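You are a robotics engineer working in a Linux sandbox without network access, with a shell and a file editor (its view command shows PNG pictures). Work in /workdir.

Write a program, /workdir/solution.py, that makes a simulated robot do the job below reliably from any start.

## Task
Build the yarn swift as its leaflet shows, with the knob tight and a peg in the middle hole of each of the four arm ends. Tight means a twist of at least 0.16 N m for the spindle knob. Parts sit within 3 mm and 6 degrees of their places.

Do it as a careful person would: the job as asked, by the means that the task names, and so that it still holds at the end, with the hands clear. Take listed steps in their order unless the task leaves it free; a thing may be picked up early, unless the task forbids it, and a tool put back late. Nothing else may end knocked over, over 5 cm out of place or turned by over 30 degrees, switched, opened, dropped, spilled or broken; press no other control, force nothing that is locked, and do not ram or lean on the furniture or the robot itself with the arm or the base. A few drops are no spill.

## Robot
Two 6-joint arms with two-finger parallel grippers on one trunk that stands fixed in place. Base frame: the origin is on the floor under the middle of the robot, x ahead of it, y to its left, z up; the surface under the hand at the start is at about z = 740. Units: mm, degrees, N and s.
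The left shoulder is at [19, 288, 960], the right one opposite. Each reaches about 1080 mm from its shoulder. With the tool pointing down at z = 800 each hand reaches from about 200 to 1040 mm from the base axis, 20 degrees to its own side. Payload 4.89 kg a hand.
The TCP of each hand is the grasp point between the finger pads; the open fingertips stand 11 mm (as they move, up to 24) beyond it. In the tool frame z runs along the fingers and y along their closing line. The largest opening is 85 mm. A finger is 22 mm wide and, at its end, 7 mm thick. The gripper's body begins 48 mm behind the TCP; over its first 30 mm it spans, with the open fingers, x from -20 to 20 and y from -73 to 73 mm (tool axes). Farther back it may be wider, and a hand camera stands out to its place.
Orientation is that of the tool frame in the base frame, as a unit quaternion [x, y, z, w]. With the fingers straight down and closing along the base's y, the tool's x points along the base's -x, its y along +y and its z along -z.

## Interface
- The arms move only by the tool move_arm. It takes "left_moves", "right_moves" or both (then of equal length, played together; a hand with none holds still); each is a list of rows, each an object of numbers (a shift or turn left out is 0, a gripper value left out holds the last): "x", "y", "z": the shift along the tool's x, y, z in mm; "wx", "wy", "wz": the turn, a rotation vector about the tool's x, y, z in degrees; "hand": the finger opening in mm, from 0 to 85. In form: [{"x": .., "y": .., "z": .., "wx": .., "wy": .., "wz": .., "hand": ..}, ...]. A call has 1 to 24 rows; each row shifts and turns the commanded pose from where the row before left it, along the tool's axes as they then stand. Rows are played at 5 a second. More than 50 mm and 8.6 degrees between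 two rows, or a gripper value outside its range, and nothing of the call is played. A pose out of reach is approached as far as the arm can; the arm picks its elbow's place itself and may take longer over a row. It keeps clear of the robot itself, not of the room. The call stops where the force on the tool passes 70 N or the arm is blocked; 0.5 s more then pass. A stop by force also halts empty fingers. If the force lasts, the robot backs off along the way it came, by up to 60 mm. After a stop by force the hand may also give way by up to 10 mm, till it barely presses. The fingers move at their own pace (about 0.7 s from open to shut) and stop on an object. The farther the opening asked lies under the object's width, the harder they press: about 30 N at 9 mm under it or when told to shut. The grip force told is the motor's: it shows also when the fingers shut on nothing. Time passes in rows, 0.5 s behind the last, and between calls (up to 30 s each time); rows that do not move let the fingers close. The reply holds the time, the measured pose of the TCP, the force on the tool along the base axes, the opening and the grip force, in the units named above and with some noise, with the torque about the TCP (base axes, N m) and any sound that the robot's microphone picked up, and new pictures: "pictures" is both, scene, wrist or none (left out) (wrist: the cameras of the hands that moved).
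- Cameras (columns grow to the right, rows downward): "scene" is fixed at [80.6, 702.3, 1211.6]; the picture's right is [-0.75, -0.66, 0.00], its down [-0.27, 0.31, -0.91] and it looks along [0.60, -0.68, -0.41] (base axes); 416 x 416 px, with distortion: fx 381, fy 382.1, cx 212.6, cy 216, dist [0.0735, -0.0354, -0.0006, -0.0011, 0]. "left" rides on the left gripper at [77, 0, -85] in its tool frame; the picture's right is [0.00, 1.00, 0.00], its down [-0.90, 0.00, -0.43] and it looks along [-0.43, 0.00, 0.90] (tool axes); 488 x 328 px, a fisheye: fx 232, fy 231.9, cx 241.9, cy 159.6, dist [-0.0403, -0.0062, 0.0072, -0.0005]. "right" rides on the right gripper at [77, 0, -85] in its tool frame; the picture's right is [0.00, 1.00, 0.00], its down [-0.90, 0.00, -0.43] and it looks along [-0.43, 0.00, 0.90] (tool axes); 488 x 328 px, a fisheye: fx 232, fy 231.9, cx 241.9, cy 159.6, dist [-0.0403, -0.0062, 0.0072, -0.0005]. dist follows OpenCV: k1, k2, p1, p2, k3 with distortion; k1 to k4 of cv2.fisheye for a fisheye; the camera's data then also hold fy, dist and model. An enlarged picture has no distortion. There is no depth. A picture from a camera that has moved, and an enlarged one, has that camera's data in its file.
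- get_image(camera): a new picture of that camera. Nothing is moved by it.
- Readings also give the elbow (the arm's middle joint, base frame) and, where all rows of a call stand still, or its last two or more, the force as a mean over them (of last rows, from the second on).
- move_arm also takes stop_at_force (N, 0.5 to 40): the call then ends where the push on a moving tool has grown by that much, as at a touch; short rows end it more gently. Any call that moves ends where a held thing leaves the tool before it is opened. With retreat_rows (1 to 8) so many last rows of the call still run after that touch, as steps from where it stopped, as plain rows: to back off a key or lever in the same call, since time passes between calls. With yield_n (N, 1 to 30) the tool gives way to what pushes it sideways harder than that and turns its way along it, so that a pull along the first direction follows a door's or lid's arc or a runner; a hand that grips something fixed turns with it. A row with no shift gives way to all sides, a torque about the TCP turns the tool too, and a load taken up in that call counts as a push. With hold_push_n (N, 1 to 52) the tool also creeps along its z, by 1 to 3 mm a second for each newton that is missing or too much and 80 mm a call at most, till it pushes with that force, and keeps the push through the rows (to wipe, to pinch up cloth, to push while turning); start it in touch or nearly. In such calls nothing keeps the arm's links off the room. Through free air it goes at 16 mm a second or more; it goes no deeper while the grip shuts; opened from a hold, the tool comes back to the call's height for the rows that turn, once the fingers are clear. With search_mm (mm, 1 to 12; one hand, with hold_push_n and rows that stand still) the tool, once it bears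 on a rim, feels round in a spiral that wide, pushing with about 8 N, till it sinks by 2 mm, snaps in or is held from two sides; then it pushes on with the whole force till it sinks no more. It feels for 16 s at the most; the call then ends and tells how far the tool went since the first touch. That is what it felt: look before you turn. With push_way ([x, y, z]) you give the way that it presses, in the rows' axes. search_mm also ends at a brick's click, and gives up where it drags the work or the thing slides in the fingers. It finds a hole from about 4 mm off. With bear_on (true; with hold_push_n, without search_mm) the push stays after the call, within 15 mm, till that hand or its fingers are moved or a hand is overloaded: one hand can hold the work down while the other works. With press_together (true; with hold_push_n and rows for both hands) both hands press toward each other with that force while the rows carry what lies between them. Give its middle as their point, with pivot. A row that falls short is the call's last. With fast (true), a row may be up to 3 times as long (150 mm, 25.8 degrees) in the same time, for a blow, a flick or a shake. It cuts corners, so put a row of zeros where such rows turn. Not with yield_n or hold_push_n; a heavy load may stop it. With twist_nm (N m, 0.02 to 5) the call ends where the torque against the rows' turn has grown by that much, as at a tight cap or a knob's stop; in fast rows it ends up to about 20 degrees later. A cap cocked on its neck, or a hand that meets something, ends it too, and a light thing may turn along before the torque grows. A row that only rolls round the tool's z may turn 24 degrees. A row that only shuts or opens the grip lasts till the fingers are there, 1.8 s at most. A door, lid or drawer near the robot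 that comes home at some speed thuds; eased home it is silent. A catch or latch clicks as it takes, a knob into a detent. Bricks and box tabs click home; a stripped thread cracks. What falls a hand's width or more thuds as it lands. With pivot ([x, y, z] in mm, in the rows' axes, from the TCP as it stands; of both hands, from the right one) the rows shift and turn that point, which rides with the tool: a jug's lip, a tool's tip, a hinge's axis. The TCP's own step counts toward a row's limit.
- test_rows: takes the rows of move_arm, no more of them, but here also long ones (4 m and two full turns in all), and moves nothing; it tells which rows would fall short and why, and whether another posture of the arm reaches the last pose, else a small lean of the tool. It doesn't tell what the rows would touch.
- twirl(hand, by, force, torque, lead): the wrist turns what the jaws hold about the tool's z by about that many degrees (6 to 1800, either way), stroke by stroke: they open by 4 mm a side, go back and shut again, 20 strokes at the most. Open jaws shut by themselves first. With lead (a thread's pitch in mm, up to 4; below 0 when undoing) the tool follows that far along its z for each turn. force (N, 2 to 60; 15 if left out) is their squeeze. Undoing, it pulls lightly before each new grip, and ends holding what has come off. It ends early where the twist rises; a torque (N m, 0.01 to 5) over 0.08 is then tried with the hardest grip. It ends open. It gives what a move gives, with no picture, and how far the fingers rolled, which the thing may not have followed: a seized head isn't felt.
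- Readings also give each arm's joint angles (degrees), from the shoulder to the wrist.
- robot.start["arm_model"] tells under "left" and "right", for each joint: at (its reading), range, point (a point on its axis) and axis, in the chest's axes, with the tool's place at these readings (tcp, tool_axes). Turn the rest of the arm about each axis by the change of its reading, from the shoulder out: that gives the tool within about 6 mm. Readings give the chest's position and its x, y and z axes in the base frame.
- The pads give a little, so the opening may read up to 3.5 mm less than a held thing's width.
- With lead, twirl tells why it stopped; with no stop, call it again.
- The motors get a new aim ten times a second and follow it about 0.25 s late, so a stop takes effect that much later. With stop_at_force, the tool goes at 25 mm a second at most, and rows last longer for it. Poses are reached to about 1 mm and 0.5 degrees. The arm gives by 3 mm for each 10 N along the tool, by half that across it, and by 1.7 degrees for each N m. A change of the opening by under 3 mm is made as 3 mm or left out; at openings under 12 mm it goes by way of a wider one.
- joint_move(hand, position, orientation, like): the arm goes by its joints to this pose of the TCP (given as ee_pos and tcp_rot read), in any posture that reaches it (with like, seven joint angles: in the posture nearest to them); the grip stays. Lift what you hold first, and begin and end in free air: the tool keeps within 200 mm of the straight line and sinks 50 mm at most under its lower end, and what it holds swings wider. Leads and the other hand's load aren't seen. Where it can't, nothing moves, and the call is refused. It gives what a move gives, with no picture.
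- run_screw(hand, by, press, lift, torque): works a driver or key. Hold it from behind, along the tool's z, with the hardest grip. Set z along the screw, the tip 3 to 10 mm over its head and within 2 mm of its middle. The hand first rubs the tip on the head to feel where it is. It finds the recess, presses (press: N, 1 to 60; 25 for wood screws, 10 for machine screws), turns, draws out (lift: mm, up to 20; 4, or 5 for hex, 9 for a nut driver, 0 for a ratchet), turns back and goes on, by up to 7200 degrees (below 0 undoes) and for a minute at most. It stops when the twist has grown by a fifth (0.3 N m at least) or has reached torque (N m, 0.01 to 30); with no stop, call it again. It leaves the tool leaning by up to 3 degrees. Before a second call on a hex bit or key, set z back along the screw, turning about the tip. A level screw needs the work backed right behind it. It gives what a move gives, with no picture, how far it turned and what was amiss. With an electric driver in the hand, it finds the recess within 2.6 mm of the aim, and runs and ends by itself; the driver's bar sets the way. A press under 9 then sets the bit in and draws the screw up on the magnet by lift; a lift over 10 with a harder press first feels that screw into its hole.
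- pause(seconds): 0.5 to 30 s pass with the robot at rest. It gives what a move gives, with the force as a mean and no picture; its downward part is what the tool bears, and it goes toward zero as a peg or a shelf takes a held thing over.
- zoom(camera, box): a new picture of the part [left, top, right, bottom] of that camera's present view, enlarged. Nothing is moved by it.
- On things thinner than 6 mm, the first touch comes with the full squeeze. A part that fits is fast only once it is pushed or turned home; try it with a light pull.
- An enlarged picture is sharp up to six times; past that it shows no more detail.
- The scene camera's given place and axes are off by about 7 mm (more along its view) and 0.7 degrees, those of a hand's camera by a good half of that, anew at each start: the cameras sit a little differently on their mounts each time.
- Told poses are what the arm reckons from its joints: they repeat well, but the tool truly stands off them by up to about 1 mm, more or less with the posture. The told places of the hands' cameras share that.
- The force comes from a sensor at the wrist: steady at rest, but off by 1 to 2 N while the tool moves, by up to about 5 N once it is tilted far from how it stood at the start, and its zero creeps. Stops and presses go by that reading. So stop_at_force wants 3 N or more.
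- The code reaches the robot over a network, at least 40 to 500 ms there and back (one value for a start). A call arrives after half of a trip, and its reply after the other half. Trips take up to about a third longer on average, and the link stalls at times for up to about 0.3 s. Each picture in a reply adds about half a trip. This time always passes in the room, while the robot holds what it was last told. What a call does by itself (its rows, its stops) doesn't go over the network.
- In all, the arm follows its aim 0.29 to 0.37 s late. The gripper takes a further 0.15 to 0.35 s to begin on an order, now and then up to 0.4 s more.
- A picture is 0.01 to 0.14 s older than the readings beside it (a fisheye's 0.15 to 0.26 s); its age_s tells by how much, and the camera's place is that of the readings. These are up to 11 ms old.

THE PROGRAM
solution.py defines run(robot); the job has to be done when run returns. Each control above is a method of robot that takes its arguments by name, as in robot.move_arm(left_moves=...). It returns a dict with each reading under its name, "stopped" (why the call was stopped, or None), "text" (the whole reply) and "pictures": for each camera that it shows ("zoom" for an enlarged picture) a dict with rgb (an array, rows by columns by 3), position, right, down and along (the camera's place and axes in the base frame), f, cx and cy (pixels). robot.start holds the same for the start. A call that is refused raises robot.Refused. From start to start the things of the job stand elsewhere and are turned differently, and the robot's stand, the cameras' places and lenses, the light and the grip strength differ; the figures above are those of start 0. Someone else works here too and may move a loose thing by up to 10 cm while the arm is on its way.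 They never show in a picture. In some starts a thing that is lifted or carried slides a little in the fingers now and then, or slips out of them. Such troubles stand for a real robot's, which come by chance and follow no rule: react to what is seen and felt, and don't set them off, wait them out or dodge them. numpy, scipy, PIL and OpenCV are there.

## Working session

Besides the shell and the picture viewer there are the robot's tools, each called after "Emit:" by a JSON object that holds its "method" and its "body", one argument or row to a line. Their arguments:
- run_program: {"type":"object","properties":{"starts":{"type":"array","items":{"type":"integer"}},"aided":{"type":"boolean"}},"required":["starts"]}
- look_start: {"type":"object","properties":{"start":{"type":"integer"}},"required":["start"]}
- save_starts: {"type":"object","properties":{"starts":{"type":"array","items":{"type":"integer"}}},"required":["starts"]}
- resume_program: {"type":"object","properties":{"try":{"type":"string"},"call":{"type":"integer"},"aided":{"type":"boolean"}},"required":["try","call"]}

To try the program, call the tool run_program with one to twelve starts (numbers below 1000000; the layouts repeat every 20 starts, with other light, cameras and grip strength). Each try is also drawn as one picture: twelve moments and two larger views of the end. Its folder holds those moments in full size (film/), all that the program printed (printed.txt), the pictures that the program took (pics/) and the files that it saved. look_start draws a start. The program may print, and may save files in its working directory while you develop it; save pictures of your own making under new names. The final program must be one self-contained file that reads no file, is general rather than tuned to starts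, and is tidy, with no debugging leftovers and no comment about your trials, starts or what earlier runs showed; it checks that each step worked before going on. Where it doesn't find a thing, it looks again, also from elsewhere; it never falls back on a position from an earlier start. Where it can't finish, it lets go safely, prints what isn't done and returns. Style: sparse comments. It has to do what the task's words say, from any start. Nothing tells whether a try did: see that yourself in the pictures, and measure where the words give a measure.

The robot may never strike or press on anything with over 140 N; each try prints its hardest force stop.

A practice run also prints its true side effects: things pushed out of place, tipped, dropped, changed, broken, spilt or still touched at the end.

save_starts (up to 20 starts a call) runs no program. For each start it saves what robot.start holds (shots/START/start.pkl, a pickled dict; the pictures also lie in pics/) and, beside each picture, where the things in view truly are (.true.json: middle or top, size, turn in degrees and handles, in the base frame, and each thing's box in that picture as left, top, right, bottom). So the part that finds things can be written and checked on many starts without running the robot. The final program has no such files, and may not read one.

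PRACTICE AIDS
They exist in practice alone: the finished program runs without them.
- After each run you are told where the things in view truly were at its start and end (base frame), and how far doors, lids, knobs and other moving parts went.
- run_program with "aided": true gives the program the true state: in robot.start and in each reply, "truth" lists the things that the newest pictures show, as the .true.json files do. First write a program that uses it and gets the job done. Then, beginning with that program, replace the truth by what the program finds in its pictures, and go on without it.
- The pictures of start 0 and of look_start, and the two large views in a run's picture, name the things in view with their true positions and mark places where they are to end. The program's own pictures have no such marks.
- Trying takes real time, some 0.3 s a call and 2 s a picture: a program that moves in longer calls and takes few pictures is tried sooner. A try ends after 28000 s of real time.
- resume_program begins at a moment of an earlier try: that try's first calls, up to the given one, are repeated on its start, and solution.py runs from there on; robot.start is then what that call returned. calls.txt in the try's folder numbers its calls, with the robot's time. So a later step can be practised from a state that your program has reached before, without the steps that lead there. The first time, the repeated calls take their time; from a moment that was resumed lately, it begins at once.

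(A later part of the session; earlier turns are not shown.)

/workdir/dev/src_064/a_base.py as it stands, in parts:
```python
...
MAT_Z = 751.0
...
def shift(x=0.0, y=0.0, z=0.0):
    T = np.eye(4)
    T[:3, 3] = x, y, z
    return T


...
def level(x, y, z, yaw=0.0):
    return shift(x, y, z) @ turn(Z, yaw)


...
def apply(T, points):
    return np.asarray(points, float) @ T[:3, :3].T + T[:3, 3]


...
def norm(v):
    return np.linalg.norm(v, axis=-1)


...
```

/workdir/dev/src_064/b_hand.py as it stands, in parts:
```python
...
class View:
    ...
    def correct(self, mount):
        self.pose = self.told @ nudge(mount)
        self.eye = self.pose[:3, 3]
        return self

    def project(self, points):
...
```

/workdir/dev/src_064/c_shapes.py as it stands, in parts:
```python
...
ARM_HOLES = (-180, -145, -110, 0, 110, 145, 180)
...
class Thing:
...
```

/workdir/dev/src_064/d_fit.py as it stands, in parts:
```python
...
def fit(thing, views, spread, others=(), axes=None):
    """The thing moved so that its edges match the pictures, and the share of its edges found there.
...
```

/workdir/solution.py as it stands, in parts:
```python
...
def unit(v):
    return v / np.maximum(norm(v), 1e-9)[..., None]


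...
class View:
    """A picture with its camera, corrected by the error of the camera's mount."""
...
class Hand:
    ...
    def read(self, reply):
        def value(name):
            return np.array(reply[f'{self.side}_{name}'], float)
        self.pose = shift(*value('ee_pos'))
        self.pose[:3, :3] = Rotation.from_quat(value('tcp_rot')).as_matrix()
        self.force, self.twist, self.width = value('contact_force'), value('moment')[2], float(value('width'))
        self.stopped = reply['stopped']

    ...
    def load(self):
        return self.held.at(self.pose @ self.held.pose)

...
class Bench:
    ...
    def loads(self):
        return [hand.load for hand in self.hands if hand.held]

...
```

```bash
cd /workdir && cat dev/lib.py | head -60; grep -n "def zoom" -A28 src/b_hand.py; cat src/d_fit.py
```

```text
import glob, pickle, sys
for f in sorted(glob.glob('/workdir/src/[a-g]_*.py')): exec(compile(open(f).read(), f, 'exec'))
exec(open('/workdir/dev/devhead.py').read())
DEV['loud'] = True
sys.path.insert(0, '/workdir/dev')
from mosaic import mosaic
def load(run): return pickle.load(open(glob.glob(f'/workdir/runs/{run}/log.pkl')[0], 'rb'))
def show(ims, names=None, cols=4, size=488, out='/workdir/m.png'):
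    ims = [np.ascontiguousarray(np.clip(i, 0, 255).astype(np.uint8)[:, :, ::-1]) for i in ims]
    cv2.imwrite(out, mosaic(ims, names or ['']*len(ims), cols, size))
def true_pose(truth, n, k=0):
    t = [t for t in truth if t['name'] == n][k]
    return level(*t['centre'], t['yaw'])
def draw(view, things, others=(), up=1):
    im = cv2.resize(view.rgb, None, fx=up, fy=up, interpolation=cv2.INTER_CUBIC) if up != 1 else view.rgb.copy()
    im = 255*(np.clip(im, 0, 255)/255)**.75
    for t in things:
        P = apply(t.pose, t.shape.outline(apply(inv(t.pose), view.eye)))
        ok = ~hidden(view, P[:,2], [t, *others, *view.blinds])
        for u, v in view.project(P[ok][:, ::2].reshape(-1,3)):
            u, v = int(round((u+.5)*up-.5)), int(round((v+.5)*up-.5))
            if 0 <= v < im.shape[0] and 0 <= u < im.shape[1]: im[v, u] = (0,255,0)
    return im
def true_things(truth):
    return [Thing(NAMES[t['name']], level(*t['centre'][:2], t['foot_top_z'][0], t['yaw'])) for t in truth if t['name'] in NAMES]
def unpack(t): return Thing(t[0], t[1], gripper(t[2]) if t[0] == 'hand' else None)
def view_of(log, v):
    p = dict(log['pics'][v[0]]); p['rgb'] = cv2.imdecode(p['rgb'], 1)
    out = View(p, blinds=[unpack(t) for t in v[2]]); out.pose = v[1]; out.eye = v[1][:3, 3]
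    return out
def case(log, f): return unpack(f['thing']), [view_of(log, v) for v in f['views']], f['spread'], [unpack(t) for t in f['others']], f['axes']
def marks(view, thing, others=(), up=1):
    "matched pieces green, unmatched red"
    im = cv2.resize(view.rgb, None, fx=up, fy=up, interpolation=cv2.INTER_CUBIC) if up != 1 else view.rgb.copy()
    im = 255*(np.clip(im, 0, 255)/255)**.75
    P = apply(thing.pose, thing.shape.outline(apply(inv(thing.pose), view.eye))); uv = view.project(P)
    ok = view.shows(uv).all(1) & (norm(uv[:, 4] - uv[:, 0]) > 1); ok[ok] = ~hidden(view, P[ok, 2], [thing, *others, *view.blinds])
    if not ok.any(): return im
    r, m, p = edge_responses(view, thing, others, np.zeros(6), thing.pose)
    _, good = fine_step(r, m, p, np.zeros(6), np.zeros(6))
    for piece, g in zip(uv[ok], good):
        for u, v in piece:
            u, v = int(round((u+.5)*up-.5)), int(round((v+.5)*up-.5))
            if 0 <= v < im.shape[0] and 0 <= u < im.shape[1]: im[v, u] = (0,255,0) if g else (255,0,0)
    return im
def overlays(specs, cols=4, size=400):
    ims, names = [], []
    for run, kind, clock in specs:
        log = load(run)
        f = [f for f in log['fits'] if f['thing'][0] == kind and abs(f['clock'] - clock) < 0.8][0]
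        t, vs, sp, o, ax = case(log, f)
        for v in vs: ims.append(marks(v, t.at(f['out']), o)); names.append('%s %s %d %.2f' % (run[9:], kind, clock, f['share']))
    show(ims, names, cols, size)
def snaps(run): return pickle.load(open(glob.glob(f'/workdir/runs/{run}/snaps.pkl')[0], 'rb'))
def raw_view(log, n, mount):
    p = dict(log['pics'][n]); p['rgb'] = cv2.imdecode(p['rgb'], 1)
    return View(p, mount)
def surveys(run, log=None):
    "pairs of survey views with the job's state before and the truth"
    log, sn = log or load(run), snaps(run)
163:    def zoom(self, points, margin=10):
164-        """An enlarged picture of these points."""
165-        height, width = self.lens.rgb.shape[:2]
166-        uv = np.clip(self.outlook().project(points), 0, [width, height])
167-        half = min(max(np.ptp(uv, axis=0).max() / 2 + margin, 32), height / 2)
168-        u, v = np.clip((uv.min(0) + uv.max(0)) / 2, half, [width - half, height - half])
169-        box = [int(u - half), int(v - half), int(u + half), int(v + half)]
170-        return View(self.robot.zoom(camera=self.side, box=box)['pictures']['zoom'], self.mount, self.body())


# ---------------------------------------------------------------- fitting a shape to pictures

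SCAN = 48


def hidden(view, points, things):
    lengths = norm(view.eye - points)[:, None] - 35
    steps = np.r_[1.5:20:1.5, 20:lengths.max(initial=20):5]
    rays = points[:, None] + unit(view.eye - points)[:, None] * steps[:, None]
    covered = np.zeros(len(points), bool)
    for thing in things:
        covered |= ((thing.gap(rays) < -0.15) & (steps < lengths)).any(1)
    return covered


def in_sight(view, thing, others):
    """The share of a thing that is in the picture and not behind something."""
    return (view.shows(view.project(thing.surface)) & ~hidden(view, thing.surface, [*others, *view.blinds])).mean()


def edge_responses(view, thing, others, spread, axes):
    """For each visible piece of edge: the contrast across it, and how it moves in the picture with the pose."""
    points = apply(thing.pose, thing.shape.outline(apply(inv(thing.pose), view.eye)))
    uv = view.project(points)
    inside = view.shows(uv).all(1) & (norm(uv[:, 4] - uv[:, 0]) > 1)
    inside[inside] = ~hidden(view, points[inside, 2], [thing, *others, *view.blinds])
    middles, uv = points[inside, 2], uv[inside]
    if not len(uv):
        return np.zeros((0, 2 * SCAN + 1)), np.zeros((0, 6)), np.zeros(0)
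    across = unit(np.gradient(uv, axis=1))[..., ::-1] * [1, -1]
    nudged = [view.project(apply(axes @ nudge(0.1 * d) @ inv(axes), middles)) for d in np.eye(6)]
    motion = ((nudged - uv[:, 2]) * across[:, 2]).sum(2).T / 0.1
    step = max(0.25, np.percentile(np.abs(motion) @ spread, 90) / SCAN)
    offsets = np.arange(-SCAN, SCAN + 1) * step
    scan = uv[:, :, None] + across[:, :, None] * offsets[:, None]
    colours = view.sample(scan).mean(1)
    blur = max(0.9 / step, 0.8)
    slope = gaussian_filter1d(colours, blur, axis=1, order=1) - gaussian_filter1d(colours, 4 * blur, axis=1, order=1)
    brightness = gaussian_filter1d(colours.mean(2), 6 * blur, axis=1) + 12
    scale = view.picture['f'] / norm(middles - view.eye)
    return norm(slope) * blur / brightness, motion / step, step / scale


def rough_step(response, motion, spread):
    """The change of pose, within the spread, that lays most edges on contrast."""
    random = np.random.default_rng(0)
    tries = random.uniform(-1, 1, (6000, 6)) * spread
    for scale in (0.08, 0.04, 0.015, 0.005):
        merit = gaussian_filter1d(response**2 / (response**2 + 0.08**2), 0.6 + 25 * scale, axis=1)
        index = np.clip(np.rint(tries @ motion.T).astype(int) + SCAN, 0, 2 * SCAN)
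        score = merit[np.arange(len(merit)), index].mean(1) - 0.004 * ((tries / (spread + 1e-9))**2).sum(1)
        best = tries[np.argsort(-score)[:100]]
        tries = best.repeat(30, 0) + random.normal(0, scale, (3000, 6)) * spread
        tries = np.where(random.random(tries.shape) < 0.08, random.uniform(-1, 1, tries.shape) * spread, tries)
    return best[0]


def fine_step(response, motion, pitch, spread, moved):
    """Least squares on the nearest contrast peaks. Also tells which pieces of edge were found."""
    offsets = np.arange(-SCAN, SCAN + 1)
    peaks = (response >= np.roll(response, 1, 1)) & (response > np.roll(response, -1, 1)) & (np.abs(offsets) < 20)
    index = np.argmax(peaks * np.sqrt(response) / (1 + (offsets / 8)**2), 1)
    a, b, c = (response[np.arange(len(index)), index + k] for k in (-1, 0, 1))
    found = offsets[index] + np.clip((a - c) / (2 * (a - 2 * b + c) - 1e-12), -1, 1)
    trust = b**2 / (b**2 + 0.04**2)
    change = np.zeros(6)
    for width in (6, 4, 3, 2):
        weighted = motion.T * trust / (1 + ((found - motion @ change) / width)**2)**2 / 9
        stiffness = 4 / (spread + 1e-6)**2
        change = np.linalg.solve(weighted @ motion + np.diag(stiffness), weighted @ found - stiffness * moved)
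    close = np.abs(found - motion @ change) < np.maximum(4.5, 0.45 / pitch)
    return change, close & (b > np.maximum(0.018, 2.5 * np.median(response, 1)))


def share_found(matched, motion):
    """The share of the edges that was found. They must not all run the same way."""
    ways = unit(motion[:, :2])
    weakest = eigvalsh(ways[matched].T @ ways[matched], ways.T @ ways + np.eye(2))[0]
    return min(matched.mean(), weakest + 0.1)


def fit(thing, views, spread, others=(), axes=None):
    """The thing moved so that its edges match the pictures, and the share of its edges found there.

    spread: how far it may be off, along and about the axes (its own, unless others are given).
    """
    spread, moved = np.array(spread, float), np.zeros(6)
    start, axes = thing.pose, thing.axes if axes is None else axes
    for reach in (1, 0.25, 0, 0):
        parts = [edge_responses(view, thing, others, spread * reach, axes @ nudge(moved)) for view in views]
        response, motion, pitch = (np.concatenate(p) for p in zip(*parts))
        if len(response) < 7:
            return thing.at(start), 0.0
        if reach:
            change = rough_step(response, motion, spread * reach)
        else:
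            change, matched = fine_step(response, motion, pitch, spread, moved)
        moved += change
        thing = thing.at(axes @ nudge(moved) @ inv(axes) @ start)
    return thing, share_found(matched, motion) if thing.shape.high[0] > 12 else matched.mean()


def best_of(fits):
    return max(fits, key=itemgetter(1))


def recognise(trials, view, spread, others):
    """The best fit of these. One that is mostly out of sight proves little."""
    fits = [fit(trial, [view], spread, others) for trial in trials]
    return best_of((thing, share * min(1, 2.5 * in_sight(view, thing, others))) for thing, share in fits)
```

```bash
cd /workdir && cat > /tmp/cal.py <<'EOF'
import sys, json, glob
exec(open('/workdir/solution.py').read())
def pic(run, n):
    p = json.load(open(f'/workdir/runs/{run}/pics/{n:03d}_zoom.json'))
    p['rgb'] = cv2.imread(f'/workdir/runs/{run}/pics/{n:03d}_zoom.png')[:, :, ::-1]
    return p
run = sys.argv[1]
for ns in json.loads(sys.argv[2]):
    views = [View(pic(run, n)) for n in ns]
    # centre from the middle rays
    A, b = np.zeros((3,3)), np.zeros(3)
    for v in views:
        h, w = v.rgb.shape[:2]; p = v.picture
        d = unit(v.pose[:3,:3] @ [(w/2-p['cx'])/p['f'], (h/2-p['cy'])/p['f'], 1])
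        M = np.eye(3) - np.outer(d, d); A += M; b += M @ v.eye
    c = np.linalg.solve(A, b)
    print(ns, c.round(1), [v.eye.round(0).tolist() for v in views])
EOF
timeout 100 python3 /tmp/cal.py 064_start179 '[[11,13,16,18,21,23],[27,30,32,35,37,40],[54,56,59,61,64,66],[80,82,85,87,89,92]]'; grep -n "^179\|pale" layouts.txt | head -5; grep -n "ARM_HOLES\s*=" -B1 -A2 src/*.py; ls shots | head -30; sed -n 1,100p runs/064_start179/calls.txt | cut -c1-150 | sed -n 20,70p
```

```text
[11, 13, 16, 18, 21, 23] [431.3 224.6 769.4] [[395.0, 232.0, 1015.0], [428.0, 265.0, 1013.0], [475.0, 219.0, 1014.0], [434.0, 180.0, 927.0], [387.0, 226.0, 926.0], [434.0, 272.0, 926.0]]
[27, 30, 32, 35, 37, 40] [438.5 -65.7 769.9] [[402.0, -58.0, 1014.0], [436.0, -25.0, 1015.0], [481.0, -72.0, 1015.0], [441.0, -111.0, 927.0], [394.0, -65.0, 927.0], [441.0, -18.0, 927.0]]
[54, 56, 59, 61, 64, 66] [438.8 -69.  769.3] [[402.0, -61.0, 1013.0], [435.0, -28.0, 1014.0], [482.0, -75.0, 1014.0], [441.0, -115.0, 927.0], [395.0, -68.0, 927.0], [441.0, -21.0, 927.0]]
[80, 82, 85, 87, 89, 92] [438.7 -69.1 770. ] [[402.0, -61.0, 1014.0], [435.0, -28.0, 1014.0], [482.0, -75.0, 1014.0], [442.0, -115.0, 927.0], [395.0, -69.0, 927.0], [442.0, -21.0, 928.0]]
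2: | spindle foot 786,3 y80 | cross foot 677,273 y92 | bearing collar 597,314 y39 | pale arm 526,248 y-89 | dark arm 595,-135 y-89 | peg 691,-213 y-89 | peg 692,-273 y-89 | peg 751,-212 y-89 | peg 752,-272 y-89 | spindle knob 667,-95 y-16 | board 665,61 y-89[820.0, 340.0, 27.0]
4: | spindle foot 887,-127 y89 | cross foot 851,212 y-86 | bearing collar 732,284 y-125 | pale arm 625,200 y-90 | dark arm 683,-185 y-90 | peg 777,-266 y-90 | peg 776,-326 y-90 | peg 837,-266 y-90 | peg 836,-326 y-90 | spindle knob 748,-137 y74 | board 759,9 y-90
6: | spindle foot 802,-34 y86 | cross foot 655,480 y-118 | bearing collar 778,370 y-100 | pale arm 521,350 y-91 | dark arm 577,-36 y-91 | peg 670,-117 y-91 | peg 670,-177 y-91 | peg 730,-118 y-91 | peg 729,-178 y-91 | spindle knob 632,23 y-90 | board 654,158 y-91
8: | spindle foot 747,-21 y65 | cross foot 747,302 y86 | bearing collar 609,251 y-84 | pale arm 513,192 y-90 | dark arm 562,-2 y-91 | peg 668,-273 y-90 | peg 668,-333 y-90 | peg 728,-273 y-90 | peg 728,-333 y-90 | spindle knob 639,-147 y119 | board 648,2 y-90 | leaflet 968,153 y-90
10: | spindle foot 883,69 y-77 | cross foot 791,358 y-93 | bearing collar 894,313 y-43 | pale arm 634,254 y-91 | dark arm 691,-132 y-91 | peg 784,-213 y-91 | peg 784,-273 y-91 | peg 844,-213 y-91 | peg 844,-273 y-91 | spindle knob 748,-118 y88 | board 767,63 y-91 | leaflet 1076,157 y-91
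src/c_shapes.py-108-HOLE, TENON, TIP = 4.25, 14, 78
src/c_shapes.py:109:ARM_HOLES = (-180, -145, -110, 0, 110, 145, 180)
src/c_shapes.py-110-SPINDLE = [(4, 9), (4, 65), (3, 65), (3, 78)]
src/c_shapes.py-111-SHAPES = {
0
1
10
11
12
13
14
15
16
17
18
19
2
3
4
5
6
7
8
9
20 37.3 s move_arm
21 41.1 s move_arm
22 41.4 s zoom
23 45.2 s move_arm
24 45.5 s zoom
25 49.4 s move_arm
26 49.7 s zoom
27 51.8 s move_arm
28 52.1 s zoom
29 55.9 s move_arm
30 56.2 s zoom
31 60.1 s move_arm
32 60.4 s zoom
33 62.5 s move_arm
34 65.0 s move_arm
35 67.5 s move_arm
36 71.2 s move_arm
37 71.5 s get_image
38 71.9 s get_image
39 72.9 s zoom
40 74.0 s zoom
41 76.7 s move_arm
42 80.4 s move_arm
43 80.7 s zoom
44 84.6 s move_arm
45 84.9 s zoom
46 88.8 s move_arm
47 89.1 s zoom
48 91.1 s move_arm
49 91.4 s zoom
50 95.3 s move_arm
51 95.6 s zoom
52 99.5 s move_arm
53 99.8 s zoom
54 101.8 s move_arm
55 104.3 s move_arm
56 106.8 s move_arm
57 110.7 s move_arm
58 111.0 s get_image
59 111.5 s get_image
60 112.3 s zoom
61 113.3 s zoom
62 115.9 s move_arm
63 119.8 s move_arm
64 120.1 s zoom
65 124.0 s move_arm
66 124.3 s zoom
67 128.2 s move_arm
68 128.4 s zoom
69 130.5 s move_arm
70 130.8 s zoom
```

```bash
cd /workdir && cat >> /tmp/cal.py <<'EOF'
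print()
for ns, end in zip(json.loads(sys.argv[2]), (1, -1, -1, -1)):
    views = [View(pic(run, n)) for n in ns]
    arm = Thing('pale arm', level(435, 78.5, MAT_Z, 91.4))
    holes = np.array([(end * x, 0, 16) for x in ARM_HOLES[-3:]], float)
    sights = []
    for view in views:
        seen, s0 = fit(arm, [view], (12, 12, 6, 0, 0, 2))
        row = []
        for hole in holes:
            rim, share = fit(Thing('hole', seen.pose @ shift(*hole)), [view], (1, 1, 8, 0, 0, 0))
            row.append(round(share, 2))
            if share > 0.6:
                sights.append((view, hole, view.project(rim.place), norm(rim.place - view.eye) / view.picture['f']))
        print('  ', seen.place.round(1), round(s0, 2), row)
    def misses(guess):
        pose = arm.pose @ level(*guess[6:8], 0, guess[8])
        seen = [(view.correct(guess[:6]).project(apply(pose, hole)) - uv) * size for view, hole, uv, size in sights]
        return np.concatenate([*seen, guess[:6] * [0.02, 0.02, 0.02, 0.15, 0.15, 0.15]])
    best = least_squares(misses, np.zeros(9), loss='soft_l1', f_scale=0.1)
    print(ns, len(sights), best.x.round(2), np.percentile(np.abs(best.fun), 90).round(3)); print(best.fun.round(2))
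EOF
timeout 300 python3 /tmp/cal.py 064_start179 '[[11,13,16,18,21,23],[27,30,32,35,37,40],[54,56,59,61,64,66],[80,82,85,87,89,92]]' | tail -n +5
```

```text
   [440.7  76.3 748.2] 0.97 [np.float64(1.0), np.float64(1.0), np.float64(1.0)]
   [439.   80.3 748.4] 0.96 [np.float64(1.0), np.float64(1.0), np.float64(1.0)]
   [435.2  78.9 748.6] 0.86 [np.float64(1.0), np.float64(1.0), np.float64(1.0)]
   [436.   79.1 747.9] 0.98 [np.float64(0.92), np.float64(1.0), np.float64(1.0)]
   [439.6  79.9 748. ] 1.0 [np.float64(1.0), np.float64(1.0), np.float64(1.0)]
   [440.5  76.4 748.4] 1.0 [np.float64(1.0), np.float64(1.0), np.float64(1.0)]
[11, 13, 16, 18, 21, 23] 18 [-2.02 -0.35 -3.03 -0.12 -0.05 -0.26 -0.96 -3.71  0.2 ] 0.214
[ 0.15 -0.04  0.14 -0.03  0.16 -0.01  0.03  0.01  0.01  0.01 -0.02 -0.03
 -0.27  0.07 -0.24  0.01 -0.2  -0.01  0.13 -0.13  0.13 -0.04  0.15  0.03
  0.   -0.04  0.01 -0.03  0.03  0.03 -0.22  0.05 -0.23  0.11 -0.27  0.07
 -0.04 -0.01 -0.06 -0.02 -0.01 -0.04]
   [434.8  72.7 747.6] 0.97 [np.float64(1.0), np.float64(1.0), np.float64(1.0)]
   [442.4  71.6 748.3] 0.96 [np.float64(1.0), np.float64(1.0), np.float64(1.0)]
   [443.4  79.  748.3] 0.86 [np.float64(1.0), np.float64(1.0), np.float64(1.0)]
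   [443.4  79.6 747.7] 1.0 [np.float64(1.0), np.float64(1.0), np.float64(1.0)]
   [442.2  72.2 747.7] 1.0 [np.float64(1.0), np.float64(1.0), np.float64(1.0)]
   [435.   73.  747.4] 0.92 [np.float64(1.0), np.float64(1.0), np.float64(1.0)]
[27, 30, 32, 35, 37, 40] 18 [ 3.8  -1.36 -3.64  0.08  0.07  0.18 -2.53 -4.42  0.23] 0.495
[ 0.06 -0.45  0.01 -0.32  0.05 -0.19  0.06 -0.03  0.07 -0.    0.01  0.01
 -0.06  0.15 -0.13  0.1  -0.12  0.22  0.5  -0.09  0.53 -0.36  0.63 -0.62
 -0.08  0.04 -0.19  0.   -0.35  0.   -0.01  0.17 -0.02  0.35 -0.02  0.51
  0.08 -0.03 -0.07  0.01  0.01  0.03]
   [435.   72.8 747.7] 0.97 [np.float64(1.0), np.float64(1.0), np.float64(1.0)]
   [442.3  71.5 747.8] 0.98 [np.float64(1.0), np.float64(1.0), np.float64(1.0)]
   [443.4  79.  748.1] 0.88 [np.float64(1.0), np.float64(1.0), np.float64(1.0)]
   [443.5  79.6 748. ] 1.0 [np.float64(1.0), np.float64(1.0), np.float64(1.0)]
   [442.3  72.3 747.7] 1.0 [np.float64(1.0), np.float64(1.0), np.float64(1.0)]
   [434.7  73.1 747.6] 1.0 [np.float64(1.0), np.float64(1.0), np.float64(1.0)]
[54, 56, 59, 61, 64, 66] 18 [ 4.53 -1.45 -3.19  0.09 -0.07  0.05 -2.51 -4.29  0.31] 0.408
[ 0.01 -0.41 -0.04 -0.22 -0.   -0.05  0.25 -0.04  0.14 -0.    0.01  0.01
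 -0.02  0.27 -0.09  0.1  -0.1   0.06  0.18 -0.11  0.2  -0.36  0.24 -0.66
 -0.36  0.1  -0.58  0.03 -0.78  0.02  0.02  0.01  0.01  0.3   0.    0.52
  0.09 -0.03 -0.06  0.01 -0.01  0.01]
   [434.9  72.9 747.5] 0.97 [np.float64(1.0), np.float64(1.0), np.float64(1.0)]
   [442.5  71.9 748. ] 0.94 [np.float64(1.0), np.float64(1.0), np.float64(1.0)]
   [443.7  79.2 748.1] 0.85 [np.float64(1.0), np.float64(1.0), np.float64(1.0)]
   [443.4  79.6 747.7] 1.0 [np.float64(1.0), np.float64(1.0), np.float64(1.0)]
   [442.4  72.3 747.8] 1.0 [np.float64(1.0), np.float64(1.0), np.float64(1.0)]
   [435.2  73.  747.8] 1.0 [np.float64(1.0), np.float64(1.0), np.float64(1.0)]
[80, 82, 85, 87, 89, 92] 18 [ 3.76 -1.72 -4.48 -0.06  0.08  0.13 -2.42 -4.41  0.3 ] 0.217
[ 0.1  -0.14  0.04 -0.16  0.06 -0.12 -0.09 -0.01 -0.01  0.    0.    0.01
  0.    0.1  -0.05  0.14 -0.04  0.33  0.39 -0.03  0.41 -0.11  0.47 -0.14
 -0.22  0.06 -0.16  0.   -0.09  0.02 -0.01  0.07 -0.02  0.04 -0.02 -0.
  0.08 -0.03 -0.09 -0.01  0.01  0.02]
```

```bash
cd /workdir && sed -n 75,175p src/b_hand.py; for n in 027 030 032 035 037 040 054 056 059 061 064 066 080 082 085 087 089 092; do python3 -c "
import json;p=json.load(open('runs/064_start179/pics/${n}_zoom.json'));print('$n',p['age_s'],p['right'],p['position'])"; done
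```

```text
        swing = np.arctan2(wrist[..., 1], wrist[..., 0]) + offset
        out = np.stack([np.cos(swing), np.sin(swing), 0 * swing], -1)
        link = unit(np.cross(np.cross(Z, out), T[..., :3, 2]))
        end = wrist + 100 * link
        roll = np.arctan2((T[..., :3, 1] * link).sum(-1), (T[..., :3, 0] * link).sum(-1))
        return np.hypot((end * out).sum(-1), end[..., 2]), self.sign * np.degrees(roll)

    @property
    def load(self):
        return self.held.at(self.pose @ self.held.pose)

    def send(self, rows, **options):
        """Plays the rows and tells whether they ran to their end."""
        self.read(self.robot.move_arm(**{f'{self.side}_moves': rows}, **options))
        if self.stopped or 'hold_push_n' in options or norm((self.pose - self.aim)[:3, 3]) > 8:
            self.aim = self.pose
        if self.held and (self.width < WIDTHS[self.held.kind] - 6 or 'left the tool' in (self.stopped or '')):
            kind, self.held = self.held.kind, None
            raise Trouble(f'the {kind} slipped out of the fingers')
        if self.stopped and not options:
            raise Trouble(f'the {self.side} hand was stopped: {self.stopped}')
        return not self.stopped

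    def follow(self, poses, opening=None, **options):
        for first in range(0, len(poses), 24):
            rows = []
            for T in poses[first:first + 24]:
                step, self.aim = inv(self.aim) @ T, T
                rows.append(dict(zip(('x', 'y', 'z', 'wx', 'wy', 'wz'), map(float, (*step[:3, 3], *rotvec(step))))))
            if opening is not None:
                rows[0]['hand'] = float(opening)
            if not self.send(rows, **options):
                return False
        return True

    def line(self, start, goal, step=45.0):
        """Poses on the straight way, turning the way round that the last joint allows."""
        spin = rotvec(inv(start) @ goal)
        if abs(self.posture(start)[1] - self.sign * spin[2] - self.posture(goal)[1]) > 180:
            spin = spin - 360 * unit(spin)
        way = goal[:3, 3] - start[:3, 3]
        count = int(np.ceil(max(1, norm(way) / step, norm(spin) / min(step / 2.5, 8))))
        return [shift(*way * k / count) @ start @ turn(spin, k / count) for k in range(1, count + 1)]

    def move(self, *goals, step=45.0, settle=0, **options):
        """Goes through the goals. Once settled, it allows for where the hand, or its load, really stands."""
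        poses = [self.aim]
        for goal in goals:
            poses += self.line(poses[-1], goal, step) + [goal]
        done = self.follow(poses[1:-1] + [goal] * settle, **options)
        if settle:
            note('  lands', (self.pose - self.aim)[:3, 3]) if norm((self.pose - self.aim)[:3, 3]) > 2 else None  #dev
            miss = (self.pose - self.aim) @ (self.held.pose if self.held else shift())
            self.aim = shift(*0.6 * miss[:3, 3]) @ self.aim
        return done

    def rise(self, height, **options):
        return self.move(shift(z=height) @ self.aim, **options)

    def arrive(self, goal):
        """Goes to a pose as exactly as it can. The arm skips tiny turns, so it comes in from aside."""
        self.move(shift(z=4) @ goal @ turn((1, 1, 1), 1.2), goal, settle=1)
        note('arrive', (self.pose - goal)[:3, 3], rotvec(inv(goal) @ self.pose))  #dev
        self.move(goal)

    def roll(self, angle, step):
        count = max(1, int(np.ceil(abs(angle) / step)))
        self.aim = self.aim @ turn(Z, angle)
        self.send([{'wz': float(angle / count)}] * count)

    def grip(self, opening):
        self.send([{'hand': float(opening)}])

    def weight(self):
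        self.read(self.robot.pause(seconds=0.5))
        return -self.force[2]

    def body(self):
        return [Thing('hand', self.pose, gripper(round(self.width)))] + ([self.load] if self.held else [])

    def look(self):
        return View(self.robot.get_image(camera=self.side)['pictures'][self.side], self.mount, self.body())

    def outlook(self):
        """The camera as it stands now, without a new picture."""
        self.lens.told, self.lens.blinds = self.pose @ self.camera, self.body()
        return self.lens.correct(self.mount)

    def zoom(self, points, margin=10):
        """An enlarged picture of these points."""
        height, width = self.lens.rgb.shape[:2]
        uv = np.clip(self.outlook().project(points), 0, [width, height])
        half = min(max(np.ptp(uv, axis=0).max() / 2 + margin, 32), height / 2)
        u, v = np.clip((uv.min(0) + uv.max(0)) / 2, half, [width - half, height - half])
        box = [int(u - half), int(v - half), int(u + half), int(v + half)]
        return View(self.robot.zoom(camera=self.side, box=box)['pictures']['zoom'], self.mount, self.body())
027 0.222 [1.0, -0.0055, -0.0017] [401.7, -57.9, 1013.5]
030 0.219 [0.0008, 1.0, 0.0003] [436.1, -25.4, 1014.8]
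032 0.239 [-1.0, 0.0015, 0.0017] [481.3, -71.9, 1015.0]
035 0.218 [-1.0, 0.0016, 0.0017] [441.0, -110.9, 927.1]
037 0.228 [-0.0009, 1.0, 0.0012] [393.7, -64.9, 926.9]
040 0.215 [1.0, -0.0008, -0.002] [441.3, -18.0, 927.2]
054 0.235 [1.0, -0.0035, 0.0015] [401.8, -60.9, 1013.4]
056 0.235 [0.0033, 1.0, -0.0037] [435.2, -27.9, 1013.6]
059 0.221 [-1.0, 0.0028, 0.0023] [482.1, -74.8, 1013.7]
061 0.224 [-1.0, 0.0031, 0.002] [441.2, -114.9, 927.3]
064 0.244 [0.0018, 1.0, 0.0003] [395.0, -67.6, 927.1]
066 0.241 [1.0, -0.0035, 0.0014] [441.3, -21.3, 927.4]
080 0.215 [1.0, -0.0036, 0.0013] [402.2, -60.9, 1014.3]
082 0.224 [0.002, 1.0, -0.0023] [435.4, -27.9, 1014.0]
085 0.224 [-1.0, 0.0037, 0.004] [482.1, -74.7, 1014.2]
087 0.214 [-1.0, 0.0039, 0.0046] [441.8, -114.9, 926.9]
089 0.224 [-0.0024, 1.0, 0.0031] [394.6, -69.1, 927.2]
092 0.243 [1.0, -0.0005, -0.001] [442.2, -21.4, 927.5]
```

```bash
cd /workdir && cat src/f_bench.py | sed -n 1,428p
```

```text
# ---------------------------------------------------------------- ways to handle the parts

HOVER, LIFT = 80, 34
Way = namedtuple('Way', 'cost hand thing grip goal')


def over(a, b):
    return np.maximum(a - b, 0)


def cheapest(ways):
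    return min(filter(None, ways), key=lambda way: way.cost, default=None)


@cache
def grips(kind, fallen=False):
    """Tool poses to take a part at, in its own frame, and a cost for each."""
    height = {'spindle foot': 39, 'collar': 19, 'knob': 18, 'peg': 67}.get(kind)
    if fallen:
        radius = WIDTHS[kind] / 2
        ways = [(height - (3 if lean <= 90 else 7), 0, 0, sign * lean, (26 if lean == 90 else 32.5) - radius, 0)
                for lean in (35, 45, 55, 90, 125, 135, 145) for sign in (-1, 1)]
    elif height:
        yaws, leans = [0] if kind in ROUND else range(0, 180, 15), [0] if kind == 'peg' else (0, -22, 22)
        ways = [(height, yaw, 0, lean, 12, abs(lean) / 8) for lean in leans for yaw in yaws]
    else:
        # bars are taken beside their hole
        ways = [(16 + abs(lean) / 8, 0, 24 + 0.4 * WIDTHS[kind] + more, lean, 12, more / 10 + abs(lean) / 8)
                for more, lean in ((0, 0), (18, 0), (0, -20), (20, 20))]
    poses = [level(0, 0, z, yaw) @ DOWN @ shift(-beside) @ turn(Y, lean) @ shift(z=-depth)
             for z, yaw, beside, lean, depth, _ in ways]
    return np.array(poses), np.array(ways)[:, -1]


def alike(kind, pose):
    """The poses that are the same for this part."""
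    return [pose @ turn(Z, yaw) for yaw in range(0, 360, 15 if kind in ROUND and abs(pose[2, 2]) > 0.7 else 180)]


def on_side(kind):
    """A round part lying along x, about its middle."""
    return shift(z=WIDTHS[kind] / 2) @ turn(Y, 90) @ shift(z=-SHAPES[kind].high[2] / 2)


def dropped(guess):
    """How a part that was dropped may lie at this place: on its side, upside down, or with an end propped up."""
    if guess.kind == 'peg':
        ways = [level(0, 0, abs(lean) / 2, yaw) @ turn(Y, lean, 8 * Z) @ on_side('peg')
                for lean in (0, -12, 12) for yaw in (0, 180)]
    elif guess.kind in ROUND:
        ways = [turn(Z, yaw) @ on_side(guess.kind) for yaw in range(0, 360, 20)]
        ways += [turn(Y, 180, 13 * Z)] * (guess.kind == 'knob')
    else:
        ways = [shift(z=12) @ turn(Y, lean) for lean in (-4, 4)]
    return [guess.at(guess.pose @ way) for way in ways]


def slid(load, pads):
    """How a part that is held by a round rod may have swung, sunk and spun."""
    swung = [pads @ turn(Y, lean) @ inv(pads) @ load.pose for lean in (0, -18, 18)]
    yaws = [0] if load.kind in ROUND else range(-84, 90, 14)
    return [load.at(pose @ level(0, 0, -sunk, yaw)) for pose, sunk, yaw in product(swung, (0, 18, 36), yaws)]


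def awkward(tools, fingers):
    """Whether the hand would touch the mat at these poses, or lie too flat."""
    lowest = (tools[..., 2, :3] @ fingers.T).min(-1) + tools[..., 2, 3]
    return (lowest < MAT_Z + 1) | (tools[..., 2, 2] > -0.5)


def footprint(kind):
    x, y, _ = SHAPES[kind].high
    if kind in ROUND:
        return ring(12) * x + 8 * Z
    return lattice(np.linspace(-x, x, int(x / 7)), (-y, y)).reshape(-1, 3) + 8 * Z


def room(kind, poses, stage):
    """For a part lying at these poses in the swift's frame: its gap, and its hand's, to the swift's first parts."""
    zones = [rod(62, -99, 99)]
    for earlier in ORDER[:stage]:
        x, y, _ = np.abs(apply(SEATS[earlier], SHAPES[earlier].high))
        zones.append(block(-x, x, -y, y, -99, 99))
    built = [Thing('zone', shift(), Shape(zones))]
    fingers = apply(grips(kind)[0][0], lattice(np.linspace(-20, 20, 3), np.linspace(-66, 66, 7)).reshape(-1, 3))
    yaws = range(0, 180, 30) if kind in ROUND else (0, 180)
    for_hand = [clearance(apply(turn(Z, yaw), fingers), poses, built) for yaw in yaws]
    return np.minimum(clearance(footprint(kind), poses, built), np.max(for_hand, 0))


# ---------------------------------------------------------------- what lies where

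class Bench:
    """Keeps track of the things, and moves the hands between them."""

    def __init__(self, robot):
        self.robot = robot
        self.hands = [Hand(robot, 'left'), Hand(robot, 'right')]
        self.mat = self.base = self.site = None
        self.loose, self.built, self.filled, self.stuck = [], [], [], []
        self.spin, self.tight = 0.0, False
        self.random, self.variety = np.random.default_rng(0), 0

    def hole(self, end):
        """The mouth of the middle hole in one of the arm ends 0 to 3; the even ones are the pale arm's."""
        return self.base @ turn(Z, self.spin + 90 * end) @ shift(145, 0, 64)

    def stand_places(self):
        return [self.part('stand').pose @ shift(x, y, 16 - TENON) for x, y in product((-30, 30), repeat=2)]

    def seat(self, kind):
        return self.base @ turn(Z, self.spin if 'arm' in kind else 0) @ SEATS[kind]

    def peg_in(self, end):
        return Thing('peg', self.hole(end) @ shift(z=-TENON))

    def empty(self):
        return [end for end in range(4) if end not in self.filled]

    def swift(self):
        return [Thing(kind, self.seat(kind)) for kind in self.built] + [self.peg_in(end) for end in self.filled]

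    def part(self, kind):
        return next((thing for thing in self.loose if thing.kind == kind), None)

    def take_off(self, part):
        self.loose = [thing for thing in self.loose if thing.kind != part.kind or norm(thing.place - part.place) > 25]

    def things(self, but=None):
        rest = copy(self)
        if but:
            rest.take_off(but)
        return rest.loose + self.swift() + [Thing('behind', self.mat)]

    def all_but(self, word):
        return [thing for thing in self.things() if word not in thing.kind]

    def loads(self):
        return [hand.load for hand in self.hands if hand.held]

    def fixtures(self):
        return [thing for thing in self.things() if thing.kind not in SEATS]

    def watcher(self, thing):
        """The hand with the better view of a thing: the nearer one, unless its fingers or its load are in the way."""
        def merit(view):
            return (0.05 + in_sight(view, thing, []))**2 / norm(view.eye - thing.place)**1.5
        return max(self.hands, key=lambda hand: merit(hand.outlook()))

    def routes(self, start, goal):
        """Lists of stops between two poses, the most direct first."""
        yield [start, goal]
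        low, high = sorted((start[2, 3], goal[2, 3]))
        for height in [*np.arange(high, 1120, 15), *np.arange(high - 30, low, -30)]:
            up, over = (shift(z=height - T[2, 3]) @ T for T in (start, goal))
            way = over[:3, 3] - up[:3, 3]
            for bend in ([], [shift(*way) @ up], [shift(*-way) @ over]):
                yield [start] * int(height < start[2, 3]) + [up, *bend, over] + [goal] * int(height < goal[2, 3])

    def route(self, hand, goal, opening=None):
        """A low way to a pose that is clear of everything: its margin, and its stops or None."""
        points = gripper(round(max(hand.width, opening or 0))).surface
        points = np.r_[points, hand.held.surface] if hand.held else points
        best, route = 3, None
        for stops in self.routes(hand.aim, goal):
            poses = stops[:1] + [T for a, b in zip(stops, stops[1:]) for T in hand.line(a, b, 12)]
            merit = min(12, REACH + 17 - hand.posture(poses)[0].max())
            if merit > best + 0.5 and (merit := min(merit, clearance(points, poses, self.things()).min())) > best + 0.5:
                best, route = merit, stops
            if best > 11.5:
                break
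        return best, route

    def travel(self, hand, goal, opening=None):
        if opening and opening < hand.width - 8:
            hand.grip(opening)
        margin, route = self.route(hand, goal, opening)
        if route is None:
            raise Trouble(f'no clear way for the {hand.side} hand')
        note('travel', hand.side, margin, route[0][2, 3], len(route)) if margin < 11.5 else None  #dev
        stops = [b for a, b in zip([hand.aim, *route], route) if not np.allclose(a, b) and not np.allclose(b, goal)]
        hand.move(*stops, goal, step=22 if hand.held else 45, opening=opening, settle=2)

    def rest(self, hand):
        goal = self.mat @ level(-150, 430 * hand.sign, 270) @ DOWN
        if norm((hand.pose - goal)[:3, 3]) > 30:
            self.travel(hand, goal)

    def give_way_to(self, hand):
        self.rest(self.hands[1 - self.hands.index(hand)])


class Lookout(Bench):
    """Finds and measures the things."""

    def find_mat(self):
        views = [View(picture) for picture in self.robot.start['pictures'].values()]
        for spread in (200, 320, None):
            found = next(candidates('mat', views, shift(680, 0, MAT_Z), (450, 800), np.arange(-15, 16, 1.5), 6), None)
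            note('mat', found and (say(found[0].pose), found[1]))  #dev
            if found and found[1] > 0.28:
                self.mat = found[0].pose
                return
            if spread is None:
                raise Trouble('the mat with the parts was not found')
            for hand in self.hands:
                hand.move(level(620, spread * hand.sign, 1100) @ DOWN, settle=2)
            views = [hand.look() for hand in self.hands]

    def survey(self, wanted):
        """Finds the wanted things anew, and looks from other places for what is missing."""
        missing, known = list(wanted), self.loose
        self.loose = [thing for thing in known if thing.kind not in wanted]
        lookouts = (-40, 210, 300, 0), (40, 170, 260, 0), (-50, 300, 230, -25), (-20, 150, 280, 40)
        for x, y, z, yaw in lookouts + self.random.uniform((-15, 0, -8, -12), (5, 25, 8, 12), (4, 4)) * self.variety:
            for hand in self.hands:
                lookout = self.mat @ level(x, y * hand.sign, z, yaw * hand.sign) @ DOWN
                self.travel(hand, lookout, None if hand.held else 85)
            views = [hand.look() for hand in self.hands]
            if self.base is None:
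                found = next(candidates('mat', views, self.mat, (230, 470), np.arange(-2, 2.1, 0.5)), None)
                self.mat = found[0].pose if found else self.mat
            missing = [kind for kind in missing if not self.find(kind, views)]
            if not missing:
                return
        self.loose += [thing for thing in known if thing.kind in missing]
        raise Trouble('not found: ' + ', '.join(missing))

    def find(self, kind, views):
        if kind == 'swift':
            return self.find_swift(views)
        if kind == 'peg':
            return self.find_pegs(views)
        due = self.built and ORDER[:len(self.built) + 1] == [*self.built, kind]
        if due and self.find_on_spindle(self.watcher(Thing(kind, self.seat(kind))), kind):
            return True
        thing = self.spot(kind, views, self.things())
        self.loose += [thing] * bool(thing)
        return bool(thing)

    def guesses(self, kind, views, others, height):
        """The likeliest places for a thing at this height: as first seen, as fitted, and the hand to look again."""
        taken = [thing for thing in others if height == 0 and thing.place[2] < MAT_Z + 5]
        found = candidates(kind, views, self.mat @ shift(z=height), (225, 465), np.arange(0, 180, 3))
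        free = [(score - 0.15 * (np.abs(apply(inv(self.mat), guess.place)[:2]) > (170, 410)).any(), guess)
                for guess, score in islice(found, 40) if all(thing.gap(guess.place + 5 * Z) > 8 for thing in taken)]
        ranked = []
        for score, guess in nlargest(12 if kind in ROUND else 3, free, itemgetter(0)):
            trial = dropped(guess)[0] if kind == 'peg' else guess
            hand = self.watcher(trial)
            thing, share = recognise([trial], views[self.hands.index(hand)], (10, 10, 0, 0, 0, 3), others)
            ranked.append((score + share * (1 if kind in ROUND else 0.3), guess, thing, hand))
        return [entry[1:] for entry in nlargest(3, ranked, itemgetter(0))]

    def spot(self, kind, views, others, height=0):
        """Searches the mat for a thing, and confirms it in an enlarged picture. A dropped part may lie on another."""
        best, merit = None, 0.55
        adrift = kind == 'peg' or (kind in WIDTHS and kind not in self.built and self.base is not None)
        heights = (0, 17) if adrift else (height,)
        for guess, thing, hand in (entry for z in heights for entry in self.guesses(kind, views, others, z)):
            view = hand.zoom(thing.surface)
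            thing, share = recognise([thing], view, thing.play(4, 0 if hand.calibrated else 9), others)
            if adrift and (share < 0.8 or kind == 'peg'):
                trials = dropped(guess)
                awry, better = recognise(trials, view, trials[0].play(12), others)
                note('awry', kind, say(awry.pose), better, off(awry))  #dev
                if better > max(share + 0.1, 0.72) or kind == 'peg':
                    thing, share = awry, better
            if adrift and thing.surface[:, 2].min() > MAT_Z + 5 and clearance(thing.surface, shift(), others) > 6:
                # nothing is known to bear it
                share *= 0.7
            note('spot', kind, hand.side, say(thing.pose), share, off(thing))  #dev
            if share > merit and 'foot' in kind:
                # only the spindle tells the two feet apart
                share *= self.sees(hand, Thing('spindle', thing.pose), others) == (kind == 'spindle foot')
            if share > merit:
                best, merit = thing, share
            if merit > (0.8 if adrift else 0.55):
                break
        return best

    def sees(self, hand, thing, others, tip=0, least=0.42):
        """Whether a slender thing stands at about this pose."""
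        share = recognise([thing], hand.zoom(thing.surface), (2 + tip, 2 + tip, 2 * tip, tip, tip, 0), others)[1]
        note('sees', thing.kind, share)  #dev
        return share > least

    def find_on_spindle(self, hand, kind):
        """Looks for the next part on the spindle. Seated, it counts as built; caught higher up, as loose."""
        seat, others = self.seat(kind), self.things()
        views, fits = self.close_ups(hand, Thing(kind, seat)), []
        spread = 1.5, 1.5, 9, 1.5, 1.5, 0 if kind in ROUND else 5
        # the first arm turns freely and may have swung
        for yaw in sorted(range(-88, 90, 8), key=abs) if kind == 'pale arm' else [0]:
            heights = 4, max(60 - SEATS[kind][2, 3], 8)
            fits += [fit(Thing(kind, seat @ level(0, 0, z, yaw)), views, spread, others) for z in heights]
            found, share = best_of(fits)
            if share > 0.75:
                break
        note('on spindle', kind, say(inv(seat) @ found.pose), share, off(found))  #dev
        if share < 0.5:
            return False
        if found.place[2] > seat[2, 3] + (12 if kind == 'knob' else 4):
            self.loose.append(found)
            return True
        self.built.append(kind)
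        self.spin += yaw_of(inv(seat) @ found.pose) * ('arm' in kind)
        return True

    def find_pegs(self, views):
        """Pegs stand in their stand or in the arms, unless one has fallen."""
        def missing():
            return 4 - sum(thing.kind == 'peg' for thing in self.things() + self.loads())

        if not self.part('stand'):
            return False
        self.loose = [thing for thing in self.loose if thing.kind != 'peg']
        pegs = [Thing('peg', pose) for pose in self.stand_places()]
        for peg in sorted(pegs, key=lambda peg: norm(self.watcher(peg).outlook().eye - peg.place)):
            if missing() and self.sees(self.watcher(peg), peg, self.things()):
                self.loose.append(peg)
        for end in self.empty() if 'knob' in self.built else ():
            if missing() and self.sees(self.watcher(self.peg_in(end)), self.peg_in(end), self.things(), 3, 0.6):
                self.filled.append(end)
        while missing() and (peg := self.spot('peg', views, self.things())):
            self.loose.append(peg)
        return not missing()

    def find_swift(self, views):
        feet, arms = self.feet(), self.arms()
        others = self.loose + [Thing('behind', self.mat)]
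        found = top = self.spot((arms or feet).kind, views, others, 48 if arms else 0)
        if not top:
            return False
        if arms:
            view = self.watcher(top).zoom(apply(shift(*top.place), ring(8) * 130 - 40 * Z))
            tries = [feet.at(level(*top.place[:2], MAT_Z, yaw)) for yaw in range(0, 90, 6)]
            found, share = best_of(fit(thing, [view], (2, 2, 0, 0, 0, 4), [top, *others]) for thing in tries)
            note('feet', say(found.pose), share, off(found))  #dev
            if share < 0.35:
                return False
        change = wrap(yaw_of(found.pose) - yaw_of(self.base), 90 if feet.kind == 'feet' else 180)
        self.base = level(*top.place[:2], MAT_Z, yaw_of(self.base) + change)
        if arms:
            change = wrap(yaw_of(top.pose) - yaw_of(self.arms().pose), 90 if arms.kind == 'arms' else 180)
            self.spin = wrap(self.spin + change)
        return True

    def feet(self):
        return Thing('feet' if 'cross foot' in self.built else 'spindle foot', self.base)

    def arms(self):
        if 'dark arm' in self.built:
            return Thing('arms', self.seat('dark arm'))
        return Thing('pale arm', self.seat('pale arm')) if 'pale arm' in self.built else None

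    def close_ups(self, hand, thing, middle=0):
        """An enlarged picture of a thing, and of a long one's middle as well."""
        points, out = thing.surface, norm(thing.shape.surface[:, :2] - [middle, 0])
        return [hand.zoom(points[out < radius]) for radius in ((140,) if thing.kind in ROUND else (140, 36))]

    def look_twice(self, hand, goal, thing, middle=0):
        """Goes to a pose by way of one beside it, where the load hides less, with close-ups from both."""
        sides = [goal @ shift(y=y) for y in (-45, 45)]
        beside = max(sides, key=lambda T: self.route(hand, T)[0] - norm((T - hand.aim)[:3, 3]) / 200)
        views = []
        for stop in (beside, goal):
            self.travel(hand, stop)
            views += self.close_ups(hand, thing, middle)
        return views

    def inspect(self, thing, views, spread, others, least=0.5):
        """Measures a thing where it is expected."""
        found, share = fit(thing, views, spread, others)
        note('see', thing.kind, say(inv(thing.pose) @ found.pose), share, off(found))  #dev
        if share < least:
            raise Trouble(f'the {thing.kind} is not where it should be')
        return found

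    def top(self):
        return self.arms() or self.feet()

    def locate(self, views, play=4):
        """Measures where the swift stands and how its arms are turned."""
        if not (arms := self.arms()):
            found = self.inspect(self.feet(), views, (6, 6, 0.5, 0, 0, play), self.all_but('foot'))
            self.base = level(*found.place[:2], MAT_Z, yaw_of(found.pose))
            return
        tip = 3 if self.filled else 1
        self.follow_arm(arms, self.inspect(arms, views, (5, 5, 1, tip, tip, play), self.all_but('arm')))
        try:
            found = self.inspect(self.feet(), views, (1.5, 1.5, 1, 0, 0, play), self.all_but('foot'), 0.3)
        except Trouble:
            # the arms may hide them; what was seen from elsewhere then has to do
            if not self.variety:
                raise
        else:
            change = yaw_of(inv(self.base) @ found.pose)
            self.base, self.spin = self.base @ turn(Z, change), wrap(self.spin - change)

    def follow_arm(self, expected, found):
        self.spin = wrap(self.spin + wrap(yaw_of(found.pose) - yaw_of(expected.pose)))
        self.base = shift(*(found.place - expected.place)[:2]) @ self.base

    def measure_load(self, hand):
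        """Measures how the held part sits between the fingers. Mostly it can only have sunk or swung."""
        load = hand.load
        views = self.close_ups(hand, load)
        for view in views:
            view.blinds = view.blinds[:1]
        pads = level(*apply(hand.pose, 12 * Z), np.degrees(np.arctan2(hand.pose[0, 1], -hand.pose[1, 1])))
        sink, swings = (14, (0.7, 5)) if load.kind == 'peg' else (5, (5,))
        found, share = best_of(fit(load, views, (0, 1, sink, 0.7, swing, 0.7), [], pads) for swing in swings)
        note('load', load.kind, say(inv(load.pose) @ found.pose), share, off(found))  #dev
        if share < 0.65:
            again, better = fit(load, views, (10, 1, 15, 1, 20, 3), [], pads)
            if share < 0.45 and better < 0.7 and load.kind in ('spindle foot', 'peg'):
                rough, _ = best_of(fit(trial, views, (4, 1, 11, 1, 11, 8), [], pads) for trial in slid(load, pads))
                again, better = best_of([(again, better), fit(rough, views, (4, 1, 5, 2, 6, 3), [], pads)])
            note('load again', say(inv(load.pose) @ again.pose), better, off(again))  #dev
            if better > share + 0.12:
                found, share = again, better
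        if share > 0.4:
            hand.held = found.at(inv(hand.pose) @ found.pose)
        return share > 0.4
```

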